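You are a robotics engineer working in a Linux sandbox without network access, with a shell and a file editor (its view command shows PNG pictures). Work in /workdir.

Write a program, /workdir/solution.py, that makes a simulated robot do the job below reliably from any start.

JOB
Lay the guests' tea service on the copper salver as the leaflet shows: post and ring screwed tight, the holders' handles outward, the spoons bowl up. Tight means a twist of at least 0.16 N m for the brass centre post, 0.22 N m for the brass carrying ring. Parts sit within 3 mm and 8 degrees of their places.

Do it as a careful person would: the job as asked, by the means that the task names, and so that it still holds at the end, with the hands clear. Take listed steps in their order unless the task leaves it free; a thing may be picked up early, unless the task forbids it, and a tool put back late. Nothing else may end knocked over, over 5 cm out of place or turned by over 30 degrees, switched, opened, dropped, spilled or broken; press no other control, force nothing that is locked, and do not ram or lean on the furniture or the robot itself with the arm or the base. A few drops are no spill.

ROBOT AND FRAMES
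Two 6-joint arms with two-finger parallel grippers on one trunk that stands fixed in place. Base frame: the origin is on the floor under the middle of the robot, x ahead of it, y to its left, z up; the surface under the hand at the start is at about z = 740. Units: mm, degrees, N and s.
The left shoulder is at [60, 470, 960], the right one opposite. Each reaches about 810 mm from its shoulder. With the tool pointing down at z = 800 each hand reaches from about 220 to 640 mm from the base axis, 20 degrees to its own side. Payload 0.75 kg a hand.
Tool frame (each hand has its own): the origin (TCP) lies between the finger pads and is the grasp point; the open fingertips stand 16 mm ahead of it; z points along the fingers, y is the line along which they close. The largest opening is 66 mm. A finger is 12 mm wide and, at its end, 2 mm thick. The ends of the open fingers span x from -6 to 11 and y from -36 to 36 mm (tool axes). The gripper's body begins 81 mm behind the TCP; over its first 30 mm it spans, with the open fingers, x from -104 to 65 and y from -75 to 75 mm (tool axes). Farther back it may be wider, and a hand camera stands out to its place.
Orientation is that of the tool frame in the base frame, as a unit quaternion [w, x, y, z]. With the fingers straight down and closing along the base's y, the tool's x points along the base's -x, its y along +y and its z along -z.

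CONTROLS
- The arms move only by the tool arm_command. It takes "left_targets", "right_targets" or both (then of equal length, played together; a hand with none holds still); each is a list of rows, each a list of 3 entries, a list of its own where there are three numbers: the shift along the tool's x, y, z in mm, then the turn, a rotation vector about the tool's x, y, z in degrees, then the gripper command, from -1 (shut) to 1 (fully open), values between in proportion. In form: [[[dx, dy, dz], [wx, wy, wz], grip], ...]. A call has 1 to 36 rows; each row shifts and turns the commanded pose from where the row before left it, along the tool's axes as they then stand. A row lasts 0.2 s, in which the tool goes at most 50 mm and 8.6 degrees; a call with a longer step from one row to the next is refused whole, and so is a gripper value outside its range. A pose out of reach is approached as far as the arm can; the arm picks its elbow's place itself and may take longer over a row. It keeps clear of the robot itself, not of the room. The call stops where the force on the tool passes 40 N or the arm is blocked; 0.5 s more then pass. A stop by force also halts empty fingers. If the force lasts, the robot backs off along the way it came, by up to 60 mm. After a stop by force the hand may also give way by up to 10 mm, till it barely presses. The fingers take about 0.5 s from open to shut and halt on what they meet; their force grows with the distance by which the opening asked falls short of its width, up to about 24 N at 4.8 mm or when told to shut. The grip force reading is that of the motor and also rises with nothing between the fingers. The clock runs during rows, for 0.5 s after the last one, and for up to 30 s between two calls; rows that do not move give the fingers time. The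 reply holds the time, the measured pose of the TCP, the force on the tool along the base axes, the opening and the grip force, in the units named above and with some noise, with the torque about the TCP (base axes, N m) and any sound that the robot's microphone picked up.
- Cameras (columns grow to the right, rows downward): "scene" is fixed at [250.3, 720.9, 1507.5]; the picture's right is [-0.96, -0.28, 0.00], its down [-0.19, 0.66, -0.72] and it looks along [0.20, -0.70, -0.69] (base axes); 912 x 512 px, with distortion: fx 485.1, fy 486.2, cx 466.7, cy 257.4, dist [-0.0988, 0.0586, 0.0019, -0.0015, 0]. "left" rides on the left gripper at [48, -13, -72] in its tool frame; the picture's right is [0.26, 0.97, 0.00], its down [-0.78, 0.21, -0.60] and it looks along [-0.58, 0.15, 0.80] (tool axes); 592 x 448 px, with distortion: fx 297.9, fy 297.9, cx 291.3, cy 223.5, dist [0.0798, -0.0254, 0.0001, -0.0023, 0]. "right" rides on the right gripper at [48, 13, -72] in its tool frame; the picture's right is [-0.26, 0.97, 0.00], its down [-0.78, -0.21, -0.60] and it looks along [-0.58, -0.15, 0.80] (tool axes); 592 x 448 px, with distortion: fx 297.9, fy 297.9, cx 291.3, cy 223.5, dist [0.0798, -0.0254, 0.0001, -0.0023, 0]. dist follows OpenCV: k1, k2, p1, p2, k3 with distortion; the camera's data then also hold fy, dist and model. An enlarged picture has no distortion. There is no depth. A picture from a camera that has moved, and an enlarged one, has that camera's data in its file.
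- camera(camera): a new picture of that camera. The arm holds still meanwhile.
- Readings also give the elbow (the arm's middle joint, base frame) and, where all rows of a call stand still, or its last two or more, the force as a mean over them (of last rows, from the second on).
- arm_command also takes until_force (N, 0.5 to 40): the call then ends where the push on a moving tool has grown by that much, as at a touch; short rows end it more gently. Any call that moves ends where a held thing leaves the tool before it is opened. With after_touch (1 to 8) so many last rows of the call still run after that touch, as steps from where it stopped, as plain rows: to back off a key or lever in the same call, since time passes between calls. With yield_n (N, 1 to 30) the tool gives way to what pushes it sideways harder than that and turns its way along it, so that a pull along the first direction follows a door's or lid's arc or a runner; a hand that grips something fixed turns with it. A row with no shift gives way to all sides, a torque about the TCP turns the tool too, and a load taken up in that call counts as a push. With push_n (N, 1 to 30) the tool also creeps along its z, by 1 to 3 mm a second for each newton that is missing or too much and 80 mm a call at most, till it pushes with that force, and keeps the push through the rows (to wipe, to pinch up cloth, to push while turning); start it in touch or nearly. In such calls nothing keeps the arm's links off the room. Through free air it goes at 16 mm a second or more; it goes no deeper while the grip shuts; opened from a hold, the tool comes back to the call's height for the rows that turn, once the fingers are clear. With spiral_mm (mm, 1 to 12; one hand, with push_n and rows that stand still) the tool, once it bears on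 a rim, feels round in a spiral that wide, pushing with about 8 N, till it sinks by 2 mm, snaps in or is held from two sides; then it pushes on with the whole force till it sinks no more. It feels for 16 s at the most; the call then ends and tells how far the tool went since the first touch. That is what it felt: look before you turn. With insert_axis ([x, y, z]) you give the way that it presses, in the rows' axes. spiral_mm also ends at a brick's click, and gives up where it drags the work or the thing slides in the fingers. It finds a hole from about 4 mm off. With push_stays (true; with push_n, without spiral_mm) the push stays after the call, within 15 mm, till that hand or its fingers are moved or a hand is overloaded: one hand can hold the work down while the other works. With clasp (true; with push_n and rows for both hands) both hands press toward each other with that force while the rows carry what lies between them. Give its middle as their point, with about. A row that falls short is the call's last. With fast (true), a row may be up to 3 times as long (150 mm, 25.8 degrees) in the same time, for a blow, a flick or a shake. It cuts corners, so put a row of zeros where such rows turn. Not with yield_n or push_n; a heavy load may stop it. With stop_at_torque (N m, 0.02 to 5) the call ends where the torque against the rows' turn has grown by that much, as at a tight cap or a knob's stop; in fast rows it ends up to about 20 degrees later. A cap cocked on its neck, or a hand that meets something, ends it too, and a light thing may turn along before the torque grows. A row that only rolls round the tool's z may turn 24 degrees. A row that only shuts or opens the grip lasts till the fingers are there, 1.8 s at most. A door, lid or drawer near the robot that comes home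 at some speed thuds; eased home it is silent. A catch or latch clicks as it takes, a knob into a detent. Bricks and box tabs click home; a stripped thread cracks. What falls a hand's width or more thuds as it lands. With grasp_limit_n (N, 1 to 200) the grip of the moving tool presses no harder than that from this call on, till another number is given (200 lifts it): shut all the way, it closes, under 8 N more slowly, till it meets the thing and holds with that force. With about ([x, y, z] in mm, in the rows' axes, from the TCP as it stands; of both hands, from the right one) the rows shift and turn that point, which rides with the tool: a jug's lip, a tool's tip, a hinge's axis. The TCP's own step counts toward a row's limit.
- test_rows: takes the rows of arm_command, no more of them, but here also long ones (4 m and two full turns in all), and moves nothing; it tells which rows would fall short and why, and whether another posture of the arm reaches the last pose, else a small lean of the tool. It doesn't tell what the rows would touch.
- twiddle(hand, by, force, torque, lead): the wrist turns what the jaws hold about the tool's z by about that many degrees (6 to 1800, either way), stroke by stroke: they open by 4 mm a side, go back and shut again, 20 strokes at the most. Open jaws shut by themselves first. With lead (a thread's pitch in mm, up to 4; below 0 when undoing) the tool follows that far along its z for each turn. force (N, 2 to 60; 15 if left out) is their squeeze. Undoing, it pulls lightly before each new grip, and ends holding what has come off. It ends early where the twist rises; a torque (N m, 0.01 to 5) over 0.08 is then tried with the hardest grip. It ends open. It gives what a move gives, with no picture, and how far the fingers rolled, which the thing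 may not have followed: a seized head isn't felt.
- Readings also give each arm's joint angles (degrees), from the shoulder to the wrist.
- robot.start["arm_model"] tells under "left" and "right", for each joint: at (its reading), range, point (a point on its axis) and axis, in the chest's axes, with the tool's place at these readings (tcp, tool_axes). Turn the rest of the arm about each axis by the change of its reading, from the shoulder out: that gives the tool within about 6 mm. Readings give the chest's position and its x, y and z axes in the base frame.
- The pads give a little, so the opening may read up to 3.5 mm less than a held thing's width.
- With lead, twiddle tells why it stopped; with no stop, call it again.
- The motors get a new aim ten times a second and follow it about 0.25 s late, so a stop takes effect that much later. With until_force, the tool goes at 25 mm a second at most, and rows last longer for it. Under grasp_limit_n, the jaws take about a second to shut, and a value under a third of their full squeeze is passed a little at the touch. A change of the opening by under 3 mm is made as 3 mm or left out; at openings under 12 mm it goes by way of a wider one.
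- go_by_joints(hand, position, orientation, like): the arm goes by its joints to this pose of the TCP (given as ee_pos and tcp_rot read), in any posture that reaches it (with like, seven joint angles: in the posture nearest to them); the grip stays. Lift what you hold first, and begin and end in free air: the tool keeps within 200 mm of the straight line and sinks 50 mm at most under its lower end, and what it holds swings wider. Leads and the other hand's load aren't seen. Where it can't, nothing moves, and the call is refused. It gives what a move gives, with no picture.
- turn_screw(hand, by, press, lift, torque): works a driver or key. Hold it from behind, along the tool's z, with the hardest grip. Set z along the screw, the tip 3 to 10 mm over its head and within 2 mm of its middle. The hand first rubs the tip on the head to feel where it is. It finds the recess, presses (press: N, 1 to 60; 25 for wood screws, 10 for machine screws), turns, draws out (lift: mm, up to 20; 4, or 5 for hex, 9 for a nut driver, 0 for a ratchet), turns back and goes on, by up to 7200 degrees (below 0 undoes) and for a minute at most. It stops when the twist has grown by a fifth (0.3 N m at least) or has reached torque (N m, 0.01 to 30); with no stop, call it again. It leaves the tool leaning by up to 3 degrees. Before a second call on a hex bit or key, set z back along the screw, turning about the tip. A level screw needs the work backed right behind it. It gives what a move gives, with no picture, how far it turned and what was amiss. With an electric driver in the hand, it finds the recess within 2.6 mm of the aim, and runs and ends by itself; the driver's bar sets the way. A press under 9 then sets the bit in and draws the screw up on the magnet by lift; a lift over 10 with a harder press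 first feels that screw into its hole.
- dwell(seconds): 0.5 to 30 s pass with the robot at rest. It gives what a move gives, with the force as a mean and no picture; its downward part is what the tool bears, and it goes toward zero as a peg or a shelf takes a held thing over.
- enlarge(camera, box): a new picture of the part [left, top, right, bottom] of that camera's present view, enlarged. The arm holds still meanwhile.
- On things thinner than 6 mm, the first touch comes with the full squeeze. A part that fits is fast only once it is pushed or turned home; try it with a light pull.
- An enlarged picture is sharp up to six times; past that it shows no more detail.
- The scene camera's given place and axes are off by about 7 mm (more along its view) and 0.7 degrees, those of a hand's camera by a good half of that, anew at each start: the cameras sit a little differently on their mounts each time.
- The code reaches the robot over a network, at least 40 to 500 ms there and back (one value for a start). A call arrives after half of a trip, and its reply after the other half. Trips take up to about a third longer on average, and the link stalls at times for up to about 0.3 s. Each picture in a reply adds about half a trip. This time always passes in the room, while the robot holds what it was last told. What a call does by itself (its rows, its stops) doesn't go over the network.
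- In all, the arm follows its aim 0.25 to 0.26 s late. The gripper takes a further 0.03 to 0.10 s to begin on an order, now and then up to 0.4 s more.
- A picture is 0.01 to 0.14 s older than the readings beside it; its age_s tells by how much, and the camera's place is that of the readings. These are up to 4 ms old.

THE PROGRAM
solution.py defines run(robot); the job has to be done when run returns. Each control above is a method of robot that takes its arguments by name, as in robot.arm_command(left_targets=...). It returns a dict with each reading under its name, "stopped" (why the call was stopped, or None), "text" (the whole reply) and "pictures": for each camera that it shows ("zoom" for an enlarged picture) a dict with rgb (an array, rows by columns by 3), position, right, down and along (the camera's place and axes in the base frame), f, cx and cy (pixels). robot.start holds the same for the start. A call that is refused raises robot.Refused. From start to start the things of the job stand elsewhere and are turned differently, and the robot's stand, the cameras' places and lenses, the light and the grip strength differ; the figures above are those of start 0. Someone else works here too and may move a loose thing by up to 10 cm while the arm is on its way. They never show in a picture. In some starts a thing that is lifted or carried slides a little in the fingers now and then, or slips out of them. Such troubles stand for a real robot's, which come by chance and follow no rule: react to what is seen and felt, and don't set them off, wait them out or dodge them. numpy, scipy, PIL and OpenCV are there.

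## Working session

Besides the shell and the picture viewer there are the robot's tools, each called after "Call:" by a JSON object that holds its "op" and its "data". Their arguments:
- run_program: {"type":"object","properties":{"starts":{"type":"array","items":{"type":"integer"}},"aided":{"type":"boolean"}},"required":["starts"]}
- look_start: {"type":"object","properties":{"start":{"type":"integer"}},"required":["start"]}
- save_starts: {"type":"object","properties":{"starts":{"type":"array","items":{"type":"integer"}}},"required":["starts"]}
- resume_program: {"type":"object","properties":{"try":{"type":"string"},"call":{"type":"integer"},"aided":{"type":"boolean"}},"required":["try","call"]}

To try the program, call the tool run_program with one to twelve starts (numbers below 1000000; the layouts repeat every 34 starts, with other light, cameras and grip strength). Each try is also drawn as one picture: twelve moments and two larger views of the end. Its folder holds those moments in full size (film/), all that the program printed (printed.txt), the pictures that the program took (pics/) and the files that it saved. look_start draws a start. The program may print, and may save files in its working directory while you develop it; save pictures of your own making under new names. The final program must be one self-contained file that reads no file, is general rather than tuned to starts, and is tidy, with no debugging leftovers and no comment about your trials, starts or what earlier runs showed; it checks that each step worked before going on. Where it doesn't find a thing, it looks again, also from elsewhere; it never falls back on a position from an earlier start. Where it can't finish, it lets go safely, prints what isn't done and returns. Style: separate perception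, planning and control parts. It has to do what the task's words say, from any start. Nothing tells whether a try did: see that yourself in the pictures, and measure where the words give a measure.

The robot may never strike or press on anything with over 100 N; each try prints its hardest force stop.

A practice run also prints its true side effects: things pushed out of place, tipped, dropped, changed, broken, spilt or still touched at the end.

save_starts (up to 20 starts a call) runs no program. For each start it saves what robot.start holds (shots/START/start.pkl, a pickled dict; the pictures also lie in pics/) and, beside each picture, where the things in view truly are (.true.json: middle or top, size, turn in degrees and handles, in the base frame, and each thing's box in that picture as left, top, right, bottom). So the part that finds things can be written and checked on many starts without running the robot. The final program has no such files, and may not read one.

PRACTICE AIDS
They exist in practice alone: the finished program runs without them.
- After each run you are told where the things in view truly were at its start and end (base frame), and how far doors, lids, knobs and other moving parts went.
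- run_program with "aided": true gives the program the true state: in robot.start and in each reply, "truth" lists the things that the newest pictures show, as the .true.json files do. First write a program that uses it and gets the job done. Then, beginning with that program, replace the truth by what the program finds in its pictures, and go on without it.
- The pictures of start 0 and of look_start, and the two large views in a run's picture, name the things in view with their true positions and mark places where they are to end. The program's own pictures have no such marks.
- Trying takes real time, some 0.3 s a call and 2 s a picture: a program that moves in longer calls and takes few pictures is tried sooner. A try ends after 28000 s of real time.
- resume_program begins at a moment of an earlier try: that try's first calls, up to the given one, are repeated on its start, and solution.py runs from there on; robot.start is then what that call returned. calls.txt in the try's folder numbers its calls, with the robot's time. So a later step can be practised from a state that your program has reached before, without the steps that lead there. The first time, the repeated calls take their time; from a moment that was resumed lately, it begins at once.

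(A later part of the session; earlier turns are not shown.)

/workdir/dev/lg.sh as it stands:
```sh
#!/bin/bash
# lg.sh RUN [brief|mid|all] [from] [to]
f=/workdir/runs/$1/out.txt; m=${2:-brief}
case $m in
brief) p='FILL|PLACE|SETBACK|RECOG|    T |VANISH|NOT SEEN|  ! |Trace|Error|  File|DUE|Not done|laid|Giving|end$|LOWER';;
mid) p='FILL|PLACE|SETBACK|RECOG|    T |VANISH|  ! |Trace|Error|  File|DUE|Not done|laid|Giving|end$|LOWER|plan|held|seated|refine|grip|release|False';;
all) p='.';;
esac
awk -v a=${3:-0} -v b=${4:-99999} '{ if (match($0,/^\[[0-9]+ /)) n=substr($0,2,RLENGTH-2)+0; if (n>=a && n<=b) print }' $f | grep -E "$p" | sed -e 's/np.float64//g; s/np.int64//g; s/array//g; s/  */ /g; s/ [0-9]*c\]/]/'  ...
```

```bash
cd /workdir; W=200 dev/lg.sh 038_start58 mid | head -80
```

```text
[47 113s] seated spoon [676.8 33.3 751.7] t3.8 y88 moved [ 0.2 -0.1 -0.3] sup 0.8 pre 1.17 [29. 0. 0. 0. 0. 0. 0. 73. 0. 0. 29. 27. 0. 44. 0. 33. 0. 0. 0. 0.]
[47 113s] seated spoon [676.9 -8.7 751.7] t3.9 y88 moved [ 0.4 -0.2 -0.3] sup 0.79 pre 1.09 [ 0. 0. 0. 0. 0. 0. 0. 70. 0. 0. 29. 29. 0. 47. 0. 48. 5. 0. 0. 0.]
[47 113s] seated spoon [676.5 -50.6 751.8] t3.8 y90 moved [ 0.1 -0. -0.2] sup 0.75 pre 1.07 [ 0. 0. 0. 0. 0. 0. 0. 67. 0. 0. 28. 29. 0. 21. 0. 58. 51. 0. 0. 0.]
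[47 113s] seated spoon [676.5 -92.6 751.9] t4.0 y90 moved [ 0.2 -0. -0.1] sup 0.8 pre 1.17 [ 0. 0. 0. 0. 0. 0. 0. 61. 0. 0. 30. 29. 42. 4. 0. 12. 68. 0. 0. 0.]
[47 113s] PLACE spoon None off [ -84.4 -190.2 -4.3] tilt 4.0 yaw 45
[47 113s] PLACE spoon None off [ 4.7 -101.4 -4.4] tilt 3.8 yaw 43
[47 113s] PLACE spoon None off [ -25. -131.1 -4.4] tilt 3.9 yaw 43
[47 113s] PLACE spoon None off [ -54.8 -160.6 -4.4] tilt 3.8 yaw 45
[47 113s] refine holder [499.5 363.9 751.9] t0.7 y90 moved [-1.4 -0.1 -0.1] sup 0.73 pre 1.29 [211. 253. 250.]
[47 113s] refine holder [585.3 363.5 751.4] t0.1 y90 moved [ 0.4 -0.2 -0.6] sup 0.74 pre 1.3 [203. 217. 241.]
[47 113s] refine holder [413.4 362.7 751.8] t0.2 y90 moved [ 0.5 -1.5 -0.2] sup 0.71 pre 1.23 [165. 174. 204.]
[47 113s] refine holder [672.2 363.2 752. ] t1.1 y90 moved [-0.8 -0.3 -0. ] sup 0.73 pre 1.21 [198. 183. 211.]
[47 113s] refine holder [401.5 -25.4 745.8] t24.2 y-119 moved [ 1.1 2.3 -2.3] sup 0.37 pre 0.65 [183. 189. 226.]
[47 113s] refine dish [396.4 -25.6 751.6] t0.1 y-1 moved [ 0.5 -1.9 -0.4] sup 0.58 pre 1.1 [183. 213. 241.]
[47 113s] refine dish [396.4 -25.6 751.6] t0.1 y-1 moved [ 1. 10.1 6.2] sup 0.59 pre 1.11 [183. 212. 241.]
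[47 113s] refine dish [ 489.4 -148.6 751.9] t0.1 y-0 moved [-2.2 -0.5 -0.1] sup 0.17 pre 0.3 [242. 249.]
[47 113s] refine dish [396.5 -25.6 751.6] t0.1 y-1 moved [-11.4 6.1 -0.4] sup 0.59 pre 1.11 [183. 212. 241.]
[47 113s] refine lid [ 497.9 -149.4 751.4] t0.3 y0 moved [-1.6 -1.3 -0.6] sup 0.87 pre 1.37 [ 64. 100. 105.]
[47 113s] refine lid [ 543. -223. 739.5] t0.2 y0 moved [-0.3 1.1 -0.5] sup 0.88 pre 1.34 [ 92. 97. 105.]
[47 113s] refine lid [ 621.1 -242.5 739.5] t0.2 y0 moved [ 1.8 -2.1 -0.5] sup 0.92 pre 1.43 [77. 95. 99.]
[47 113s] refine lid [ 407.6 -138.9 751.3] t0.0 y-0 moved [ 0.1 0.8 -0.7] sup 0.9 pre 1.36 [ 69. 98. 105.]
[47 113s] refine lid [503.4 -10.6 752. ] t0.1 y0 moved [-0.5 1.5 0. ] sup 0.27 pre 0.39 [ 89. 96. 101.]
[47 113s] refine glass [671.8 482.5 752. ] t0.0 y-1 moved [-1.5 -1. -0. ] sup 0.75 pre 1.19 [ 98. 95. 139.]
[47 113s] refine glass [585.9 482.9 752. ] t0.2 y-0 moved [ 0.6 -0.8 -0. ] sup 0.8 pre 1.22 [ 91. 118. 122.]
[47 113s] refine glass [499.7 483. 752. ] t0.1 y-0 moved [-1.6 -0.9 0. ] sup 0.77 pre 1.19 [ 88. 123. 134.]
[47 113s] refine glass [411.4 562.1 739.8] t0.1 y-1 moved [ 1.9 1.9 -0.2] sup 0.73 pre 1.16 [108. 121. 109.]
[47 113s] refine glass [406.2 544.9 741.3] t11.9 y-4 moved [-3.2 18.2 -5.8] sup 0.43 pre 0.76 [105. 122. 111.]
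[47 113s] refine post [603.8 -31.3 751.8] t0.3 y-2 moved [-0. 1.1 -0.2] sup 0.83 pre 1.27 [136. 120. 149.]
[47 113s] refine ring [494.2 10.7 762.8] t98.9 y24 moved [ 1. -1.2 -0.3] sup 0.85 pre 1.29 [72. 80. 88.]
[47 113s] refine ring [532.7 -40.3 758.2] t92.3 y-129 moved [ 1.3 1.4 -4.9] sup 0.55 pre 0.84 [ 89. 103. 87.]
[47 113s] refine ring [475.3 -27.3 759.4] t93.7 y104 moved [ 4.4 4.8 -3.6] sup 0.56 pre 0.85 [ 88. 86. 112.]
[47 113s] RECOGNISE [-200. -445.] [262. 485.] 0.85 False 20 views; missing [] 
 T spoon [672. -92. 804.] t4 None 
 T spoon [673. 33. 804.] t4 None 
 T spoon [673. -9. 804.] t4 None 
 T spoon [673. -51. 804.] t4 None 
 T holder [585. 363. 772.] t0 None 
 T holder [499. 364. 773.] t1 None 
 T holder [672. 363. 773.] t1 None 
 T holder [414. 363. 773.] t0 None 
 T dish [397. -26. 769.] t0 None 
 T lid [ 621. -243. 758.] t0 None 
 T lid [ 498. -149. 770.] t0 None 
 T lid [ 408. -139. 770.] t0 None 
 T lid [ 543. -223. 758.] t0 None 
 T glass [586. 483. 795.] t0 None 
 T glass [672. 483. 795.] t0 None 
 T glass [500. 483. 795.] t0 None 
 T glass [411. 562. 783.] t0 None 
 T post [604. -31. 814.] t0 None 
 T ring [505. -13. 759.] t99 None
[47 113s] plan pull ('left', ([468.01, 232.98, 785. ]), ([-37.42, 6.6 , 0. ]))
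[52 149s] grip 0 gap 0.0 25.1
[55 155s] grip 40.0 gap 40.0 0.0
[57 157s] FILL post 0
[57 157s] plan ('post', '[603.8 -31.1 751.8] t0.3 y-2', 'left', (8.5), None)
[57 157s] grip ((24), 'w', (27.6), ([599.78, -28.58, 827.33]), ([ 0.74, -0.45, -0.5 ]))
[61 169s] refine post [603.8 -31.4 751.9] t0.0 y-2 moved [-0.2 -0.1 0. ] sup 0.8 pre 1.24 [247.]
[61 169s] grip ((24), 'w', (27.6), ([600.11, -29.05, 827.38]), ([ 0.74, -0.46, -0.5 ]))
[64 173s] refine post [603.9 -31.5 752. ] t0.1 y-2 moved [-0.1 -0. 0.1] sup 0.85 pre 1.3 [301.]
[66 180s] grip 0 gap 26.9 32.0
[68 183s] held post change [ 0.5 -0.3 -0.7 0.3 2.1 -0.2] foot [-60.8 0.1 43.4] dfoot [ 2. -0.3 1.5] [603.3 -30.8 756.2] t1.3 y-122 sup 0.77 pre 1.11 [283.] gap 26.9
[68 183s] release (0, '[592.6 144.7 764. ] t0.0 y-159', ([ 0.31, -0.79, -0.53]))
[73 204s] held post change [ 0.2 0. -0.4 -0.1 1.4 -0.2] foot [-59.5 0.3 44.5] dfoot [1.3 0.3 1.1] [590.9 143.7 782.7] t1.1 y-159 sup 0.67 pre 1.0 [274.] gap 26.9
[73 204s] release (0, '[592.6 144.5 764. ] t0.0 y-159', ([ 0.31, -0.78, -0.55]))
[85 221s] LOWER short 6.4
[87 223s] grip 43.6 gap 43.7 0.0
[89 225s] grip 43.6 gap 43.7 0.0
[90 225s] seated post [593.5 142.1 767.2] t0.2 y-159 moved [-1.6 1.6 -3.4] sup 0.75 pre 1.13 [250.]
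[90 225s] PLACE post 0 off [ 0.5 -1.2 3.2] tilt 0.2 yaw -158
[90 225s] FILL post 0
[90 225s] plan None
[90 225s] plan None
[90 225s] SETBACK there is no way to move the post
[90 225s] FILL post 0
[90 225s] plan None
[90 225s] plan None
[90 225s] SETBACK there is no way to move the post
[90 225s] FILL post 0
[90 225s] plan None
```

```bash
cd /workdir; for s in 59 60 61 62 63; do echo == $s; W=170 dev/lg.sh 038_start$s brief | grep -E "SETBACK|Not done|laid|Trace|Error|NOT SEEN|  ! "; done
```

```text
== 59
[449 668s] SETBACK the fingers didn't close on the holder
[478 712s] SETBACK the holder doesn't sit in its place
[482 747s] SETBACK there is no grip on the holder
[505 778s] SETBACK the holder doesn't sit in its place
[512 793s] SETBACK the holder's handle isn't where it was
[518 829s] SETBACK there is no grip on the holder
[893 1510s] held spoon NOT SEEN sup 0.55 pre 0.51 [23.] gap 4.4
[936 1599s] SETBACK the left arm was stopped: stopped in row 3 (left hand): the held thing left the tool; the commanded pose is now the measured one
[969 1666s] SETBACK the spoon doesn't come up
[994 1703s] SETBACK the fingers didn't close on the spoon
[1000 1717s] SETBACK the spoon isn't where it was
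[1043 1812s] held spoon NOT SEEN sup 0.67 pre 0.93 [114. 25.] gap 3.8
[1130 1989s] SETBACK there is no way to move the spoon
[1130 1989s] SETBACK there is no way to move the spoon
[1130 1989s] SETBACK there is no way to move the spoon
[1130 1989s] SETBACK there is no way to move the spoon
[1130 1989s] SETBACK there is no way to move the spoon
[1130 1989s] SETBACK there is no way to move the spoon
[1130 1989s] SETBACK there is no way to move the spoon
[1130 1989s] SETBACK there is no way to move the spoon
[1130 1989s] SETBACK there is no way to move the spoon
[1130 1989s] SETBACK there is no way to move the spoon
Not done: 1 x spoon
== 60
[413 654s] SETBACK the holder doesn't sit in its place
[478 778s] SETBACK the holder isn't where it was
[756 1306s] SETBACK the lid doesn't sit in its place
[826 1439s] SETBACK the left arm was stopped: stopped in row 1 (left hand): the held thing left the tool; the commanded pose is now the measured one
[842 1467s] SETBACK the fingers didn't close on the spoon
[856 1495s] SETBACK the hand doesn't come to rest before the spoon
[877 1540s] SETBACK the fingers didn't close on the spoon
[1038 1877s] held spoon NOT SEEN sup 0.72 pre 1.02 [89. 31.] gap 3.9
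The service is laid.
== 61
[586 1133s] SETBACK the glass doesn't sit in its place
[684 1337s] SETBACK the left arm was stopped: stopped in row 5 (left hand): the held thing left the tool; the commanded pose is now the measured one
[949 1942s] held spoon NOT SEEN sup 0.73 pre 0.52 [16.] gap 3.7
The service is laid.
== 62
[507 775s] SETBACK the holder doesn't sit in its place
[721 1149s] SETBACK the glass doesn't sit in its place
[812 1305s] SETBACK the lid isn't where it was
[924 1523s] SETBACK the spoon doesn't come up
[943 1558s] SETBACK the spoon doesn't come up
[984 1632s] held spoon NOT SEEN sup 0.75 pre 0.93 [76. 22.] gap 3.9
[1050 1767s] SETBACK the spoon isn't where it was
[1072 1841s] SETBACK there is no way to move the spoon
[1072 1841s] SETBACK there is no way to move the spoon
[1072 1841s] SETBACK there is no way to move the spoon
[1072 1841s] SETBACK there is no way to move the spoon
[1072 1841s] SETBACK there is no way to move the spoon
[1072 1841s] SETBACK there is no way to move the spoon
[1072 1841s] SETBACK there is no way to move the spoon
[1072 1841s] SETBACK there is no way to move the spoon
[1072 1841s] SETBACK there is no way to move the spoon
Not done: 3 x spoon
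== 63
[835 1452s] SETBACK the spoon doesn't come up
[857 1489s] SETBACK the fingers didn't close on the spoon
[896 1559s] held spoon NOT SEEN sup 0.81 pre 1.04 [51. 15.] gap 2.1
[922 1617s] SETBACK the spoon doesn't come up
[965 1708s] held spoon NOT SEEN sup 0.69 pre 0.5 [14.] gap 3.8
The service is laid.
```

```bash
cd /workdir; W=190 dev/lg.sh 038_start59 all 875 1010 | grep -v "    T " | grep -vE "locate" | head -170
```

```text
[877 1485s] seated spoon [ 578.9 -115.5 752. ] t4.6 y90 moved [-0.5 -0.2 0.3] sup 0.79 pre 0.98 [76.]
[877 1485s] grip ((127), 'w', (4.8), ([ 570.84, -123.05, 851.77]), ([ 0.07, 0.5 , -0.87]))
[878 1487s] slide 70.0 err [-0.33 0.64 0.13] [-0.14 0.12 0.34] F [6.1, 2.3, -0.1]
[879 1489s] slide 70.0 err [-0.2 -1.06 1.68] [-0.11 0.09 0.06] F [-0.2, 0.4, 0.1]
[880 1489s] seated spoon [ 578.5 -114.9 752. ] t4.4 y90 moved [-0.3 0.6 -0.1] sup 0.78 pre 1.05 [85.]
[880 1489s] settle 0 err [-0.14 -1.07 1.35]
[881 1492s] slide 22.0 err [ 1.94 -1.42 4.58] [-0.28 0.41 0.07] F [-1.0, -0.7, -0.4]
[885 1497s] settle 4 err [0.1 0.74 0.53]
[886 1500s] grip 0 gap 4.6 6.7
[887 1504s] slide 22.0 err [-0.16 0.13 -0.07] [-0.06 0.22 -0.07] F [6.4, 4.0, 0.0]
[888 1505s] slide 70.0 err [-0.89 -0.45 0.38] [-0.06 0.09 -0.27] F [9.4, 3.9, -0.3]
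[889 1506s] slide 70.0 err [-0.08 -0.34 3.1 ] [-0.07 0.06 -0.29] F [-7.6, -3.7, -1.2]
[890 1507s] slide 70.0 err [-2.01 0.44 -2.88] [0.3 0.21 0.32] F [-3.8, -0.4, -0.8]
[891 1509s] slide 70.0 err [-0.99 -0.94 -1.96] [ 0.11 -0.09 0.32] F [-1.3, -0.2, -1.5]
[892 1510s] grip 0 gap 4.4 6.7
[892 1510s] DRAWN
[893 1510s] held spoon NOT SEEN sup 0.55 pre 0.51 [23.] gap 4.4
[893 1510s] release (None, '[344.7 108.8 756. ] t0.0 y14', ([ 0.49, 0.13, -0.86]))
[897 1526s] plan watch [ 4.16 245.58 151.25] [ 0.26 -0.97 0. ]
[900 1530s] held spoon change [ 0.4 -0.1 1.4 3.2 0. 5.4] foot [-43.6 -9. 91.9] dfoot [ 0.8 -9.3 1.2] [343.8 116.6 800.7] t5.2 y12 sup 0.66 pre 0.85 [47. 59.] gap 4.4
[900 1530s] release (None, '[344.7 108.8 756. ] t0.0 y14', ([ 0.5 , 0.08, -0.86]))
[901 1534s] slide 70.0 err [-0.19 -1.14 -1.36] [ 0.04 0. -0.17] F [0.6, 4.1, -1.7]
[903 1534s] held spoon change [-0.2 0.1 1.3 -0.1 -0.3 -1.2] foot [-44.5 -7.9 92.9] dfoot [-0.9 1.1 1. ] [344.8 106.6 804.8] t0.7 y15 sup 0.74 pre 0.98 [26. 57.] gap 4.4
[903 1534s] release (None, '[344.7 108.8 756. ] t0.0 y14', ([ 0.51, 0.08, -0.86]))
[908 1543s] settle 4 err [0.23 1.88 7.25]
[909 1545s] dip err [-0.47 -1.51 -6.97] F [-2.6, -6.9, 0.3]
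[910 1546s] slide 22.0 err [-0.2 0.25 -0.26] [-0.13 -0.29 -0.45] F [-4.0, -11.6, -0.9]
[911 1547s] slide 22.0 err [-1.38 -0.34 0.05] [ 0.3 -0.3 -1.49] F [4.0, 14.6, -1.7]
[912 1549s] slide 22.0 err [0.66 1.35 1.42] [ 0.02 -0.45 0.93] F [-1.4, -6.5, 0.9]
[913 1550s] slide 22.0 err [0.91 1.75 3.07] [-0.04 -0.49 0.92] F [-3.9, -8.6, 2.6]
[913 1550s] LOWER short 0.6
[915 1550s] held spoon change [-0.5 0. 0.6 0.4 0.3 -0.2] foot [-44.4 -8.5 93.8] dfoot [ 0.1 -0.5 0.8] [345.8 111.4 755.7] t0.8 y14 sup 0.59 pre 0.72 [20. 38.] gap 4.4
[915 1550s] LOWER beside False [1.29 2.17]
[917 1555s] grip 31.8 gap 31.4 0.1
[918 1556s] slide 70.0 err [-3.73 -0.73 -4.25] [ 0.07 0.07 -0.21] F [1.4, 5.2, -1.0]
[919 1557s] grip 40 gap 40.4 0.1
[921 1557s] seated spoon [345.3 108.3 755.9] t4.7 y14 moved [-0.7 -3.4 -3.4] sup 0.73 pre 1.04 [85. 53.]
[921 1557s] PLACE spoon 1 off [-1.8 -3. -0.3] tilt 4.7 yaw 150
[921 1557s] checkpoint 921
[921 1557s] FILL spoon 0
[921 1557s] plan ('spoon', '[345.3 108.3 755.9] t4.7 y14', 'left', (1.2), None)
[924 1573s] grip ((12), 'w', (4.8), ([345.49, 115.54, 851.64]), ([ 0.03, -0.08, -1. ]))
[926 1578s] seated spoon [344.5 109.7 756. ] t3.8 y18 moved [-0.7 1.5 0.1] sup 0.58 pre 0.93 [90.]
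[926 1578s] grip ((12), 'w', (4.8), ([345.21, 115.79, 851.84]), ([ 0.02, -0.06, -1. ]))
[927 1582s] slide 70.0 err [-0.67 1.14 1.12] [ 0.23 0.06 -0.12] F [-0.4, 0.9, 0.1]
[928 1583s] slide 70.0 err [-0.35 1.26 1.23] [ 0.17 0.08 -0.15] F [-1.2, 0.5, -0.6]
[929 1583s] seated spoon [345. 107.2 756.1] t5.2 y16 moved [ 0.6 -2.5 0.1] sup 0.61 pre 0.93 [82.]
[930 1586s] settle 1 err [-0.78 -0.54 2.61]
[931 1589s] slide 22.0 err [0.04 0.35 0.48] [ 0.2 -0.04 -0.17] F [0.1, -0.4, -0.2]
[931 1589s] settle 0 err [0.04 0.35 0.48]
[932 1592s] grip 0 gap 4.4 8.6
[933 1594s] slide 22.0 err [-0.71 1.16 0.27] [-0.05 -0. 0.31] F [-0.7, 0.1, -1.1]
[934 1596s] slide 70.0 err [-0.61 0.23 1.23] [ 0.08 -0.08 0.06] F [-1.1, 1.4, -1.6]
[935 1598s] slide 70.0 err [-1.7 0.78 1.88] [ 0.14 -0.01 0.14] F [0.3, -2.0, -0.6]
[936 1599s] ! arm_command stopped in row 3 (left hand): the held thing left the tool; the commanded pose is now the measured one ['stopped in row 3 (left hand): the held thing left the tool;
[936 1599s] SETBACK the left arm was stopped: stopped in row 3 (left hand): the held thing left the tool; the commanded pose is now the measured one
Setback: the left arm was stopped: stopped in row 3 (left hand): the held thing left the tool; the commanded pose is now the measured one.
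[938 1601s] slide 70.0 err [ 0.66 -0.4 -0.12] [-0.15 0.21 0.2 ] F [-2.0, 2.4, -2.2]
[939 1602s] grip 40 gap 40.0 0.1
[945 1616s] seated spoon [476.9 107. 756. ] t5.8 y-2 moved [-0.9 -0.8 0. ] sup 0.34 pre 0.25 [38. 0. 56.]
[945 1616s] seated spoon [344.4 109.5 755.7] t2.1 y-32 moved [-0.4 0.4 -0.3] sup 0.63 pre 0.86 [53. 79. 70.]
[945 1616s] seated spoon [344. -24. 756.] t5.2 y21 moved [ 0.4 -0.1 -0. ] sup 0.24 pre 0.17 [50. 38. 0.]
[945 1616s] seated spoon [476.4 -25.7 755.9] t5.6 y29 moved [-0.1 -0.6 -0.1] sup 0.35 pre 0.26 [ 0. 18. 0.]
[945 1616s] seated spoon [ 579.1 -114.1 752. ] t0.0 y0 moved [0. 0. 0.] sup 0.0 pre 0.0 [0. 0. 0.]
[945 1616s] PLACE spoon 1 off [ 0. 1.3 -0.4] tilt 2.1 yaw 104
[945 1616s] RECOGNISE [-168.93 13.67] [ -8.93 173.67] 0.88 True 3 views; missing [] 
 T spoon [346. 108. 808.] t2 1
[945 1616s] checkpoint 945
[945 1616s] FILL spoon 0
[945 1616s] plan ('spoon', '[ 579.4 -156.1 751.6] t3.6 y91', 'right', (5.7), ([343.6 , -23.88, 756. ]))
[946 1627s] grip ((50), 'w', (4.8), ([ 573.44, -160.14, 846.83]), ([ 0.06, 0.17, -0.98]))
[948 1633s] seated spoon [ 579. -156.2 752. ] t4.5 y90 moved [0.2 0.5 0.4] sup 0.79 pre 1.07 [79.]
[948 1633s] grip ((50), 'w', (4.8), ([ 571.57, -160.59, 847.09]), ([ 0.08, 0.18, -0.98]))
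[949 1635s] slide 70.0 err [ 0.53 -0.18 -0.29] [ 0.16 0.18 -0.09] F [8.5, 4.5, -0.6]
[950 1636s] slide 70.0 err [ 1.43 -0.55 -0.6 ] [0.1 0.3 0.06] F [3.4, 1.6, -0.1]
[951 1636s] seated spoon [ 578.9 -156.4 752. ] t4.5 y91 moved [ 0. -0. -0.] sup 0.8 pre 1.15 [89.]
[954 1640s] settle 3 err [ 1.83 -0.11 1.9 ]
[955 1643s] slide 22.0 err [0.7 0.13 3.61] [0.07 0.44 0.14] F [0.5, 0.1, 0.6]
[963 1653s] settle 8 err [1. 0.1 0.42]
[964 1656s] grip 0 gap 3.8 33.4
[965 1660s] slide 22.0 err [-0.97 0.04 1.15] [ 0.32 0.1 -0.08] F [-6.3, -3.7, -1.8]
[966 1662s] slide 70.0 err [1.03 0.27 3.37] [ 0.02 0.27 -0.06] F [1.6, -0.2, 0.0]
[967 1663s] slide 70.0 err [0.07 0.48 1.86] [0.13 0.27 0.12] F [-6.5, -3.3, -1.8]
[968 1664s] slide 70.0 err [-0.05 -0.99 -1.75] [0.51 0.2 0.42] F [-3.4, -1.2, -1.7]
[969 1666s] slide 70.0 err [ -1.74 -2.27 -10.4 ] [ 0.46 -0.01 -0.04] F [14.4, 7.8, -0.7]
[969 1666s] SETBACK the spoon doesn't come up
Setback: the spoon doesn't come up.
[970 1670s] slide 22.0 err [0.78 2.06 4.2 ] [-0.41 0.4 -0.28] F [10.6, 6.3, 6.2]
[972 1671s] grip 31.8 gap 31.9 0.0
[973 1673s] slide 70.0 err [-1.61 -1.31 -2.39] [ 0.49 -0.13 -0.32] F [-4.9, -2.0, -2.1]
[974 1674s] grip 40 gap 39.8 0.1
[975 1674s] seated spoon [ 579.1 -158.4 752. ] t3.5 y-78 moved [ 2. -2.7 -4.3] sup 0.51 pre 0.64 [100.]
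[975 1674s] PLACE spoon None off [ -17.9 -164.1 -4.1] tilt 3.5 yaw -122
[975 1674s] checkpoint 975
[975 1674s] FILL spoon 0
[975 1674s] plan ('spoon', '[ 579.1 -158.4 752. ] t3.5 y-78', 'right', (6.3), ([342.95, -24.12, 756. ]))
[975 1674s] grip ((16), 'w', (4.8), ([ 576.48, -158.04, 846.71]), ([ 0.04, 0.29, -0.96]))
[978 1680s] seated spoon [ 578.1 -156.4 752.1] t0.7 y137 moved [-0.9 2.1 0. ] sup 0.7 pre 0.94 [90.]
[978 1680s] grip ((51), 'w', (4.8), ([ 578.6 , -161.87, 847.01]), ([-0.01, 0.27, -0.96]))
[979 1682s] slide 70.0 err [-0.16 0.6 2.79] [ 0.14 0.3 -0.21] F [-1.8, -0.8, -0.1]
[980 1684s] slide 70.0 err [ 1.67 -0.4 -0.88] [0.19 0.32 0.07] F [-4.3, -1.4, -1.1]
[981 1684s] seated spoon [ 579. -158.9 752.1] t4.4 y131 moved [ 1. -2.5 0. ] sup 0.66 pre 0.88 [88.]
[982 1686s] settle 1 err [ 1.1 -0.07 -1.1 ]
[983 1688s] slide 22.0 err [ 2.24 -0.76 5.13] [-0.14 0.16 0.27] F [-9.6, -4.1, -0.7]
[991 1698s] settle 8 err [-1.19 0.54 0.99]
[992 1700s] grip 0 gap 0.0 8.4
[994 1703s] grip 31.8 gap 32.0 0.1
[994 1703s] SETBACK the fingers didn't close on the spoon
Setback: the fingers didn't close on the spoon.
[995 1705s] slide 70.0 err [-2.04 1.7 -6.8 ] [ 0.69 0.05 -0.16] F [1.1, -0.2, -2.6]
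[996 1706s] grip 40 gap 40.0 0.1
[996 1706s] checkpoint 996
[996 1706s] FILL spoon 0
[996 1706s] plan ('spoon', '[ 578.1 -150.2 751.8] t0.7 y92', 'right', (6.3), ([342.85, -24.08, 756. ]))
[996 1706s] grip ((7), 'w', (4.8), ([ 578.17, -151.23, 848.48]), ([-0.01, 0.43, -0.9 ]))
[1000 1717s] seated spoon [ 577.7 -156.8 752. ] t6.1 y78 moved [-0.4 -6.5 0.2] sup 0.36 pre 0.51 [109.]
[1000 1717s] SETBACK the spoon isn't where it was
Setback: the spoon isn't where it was.
```

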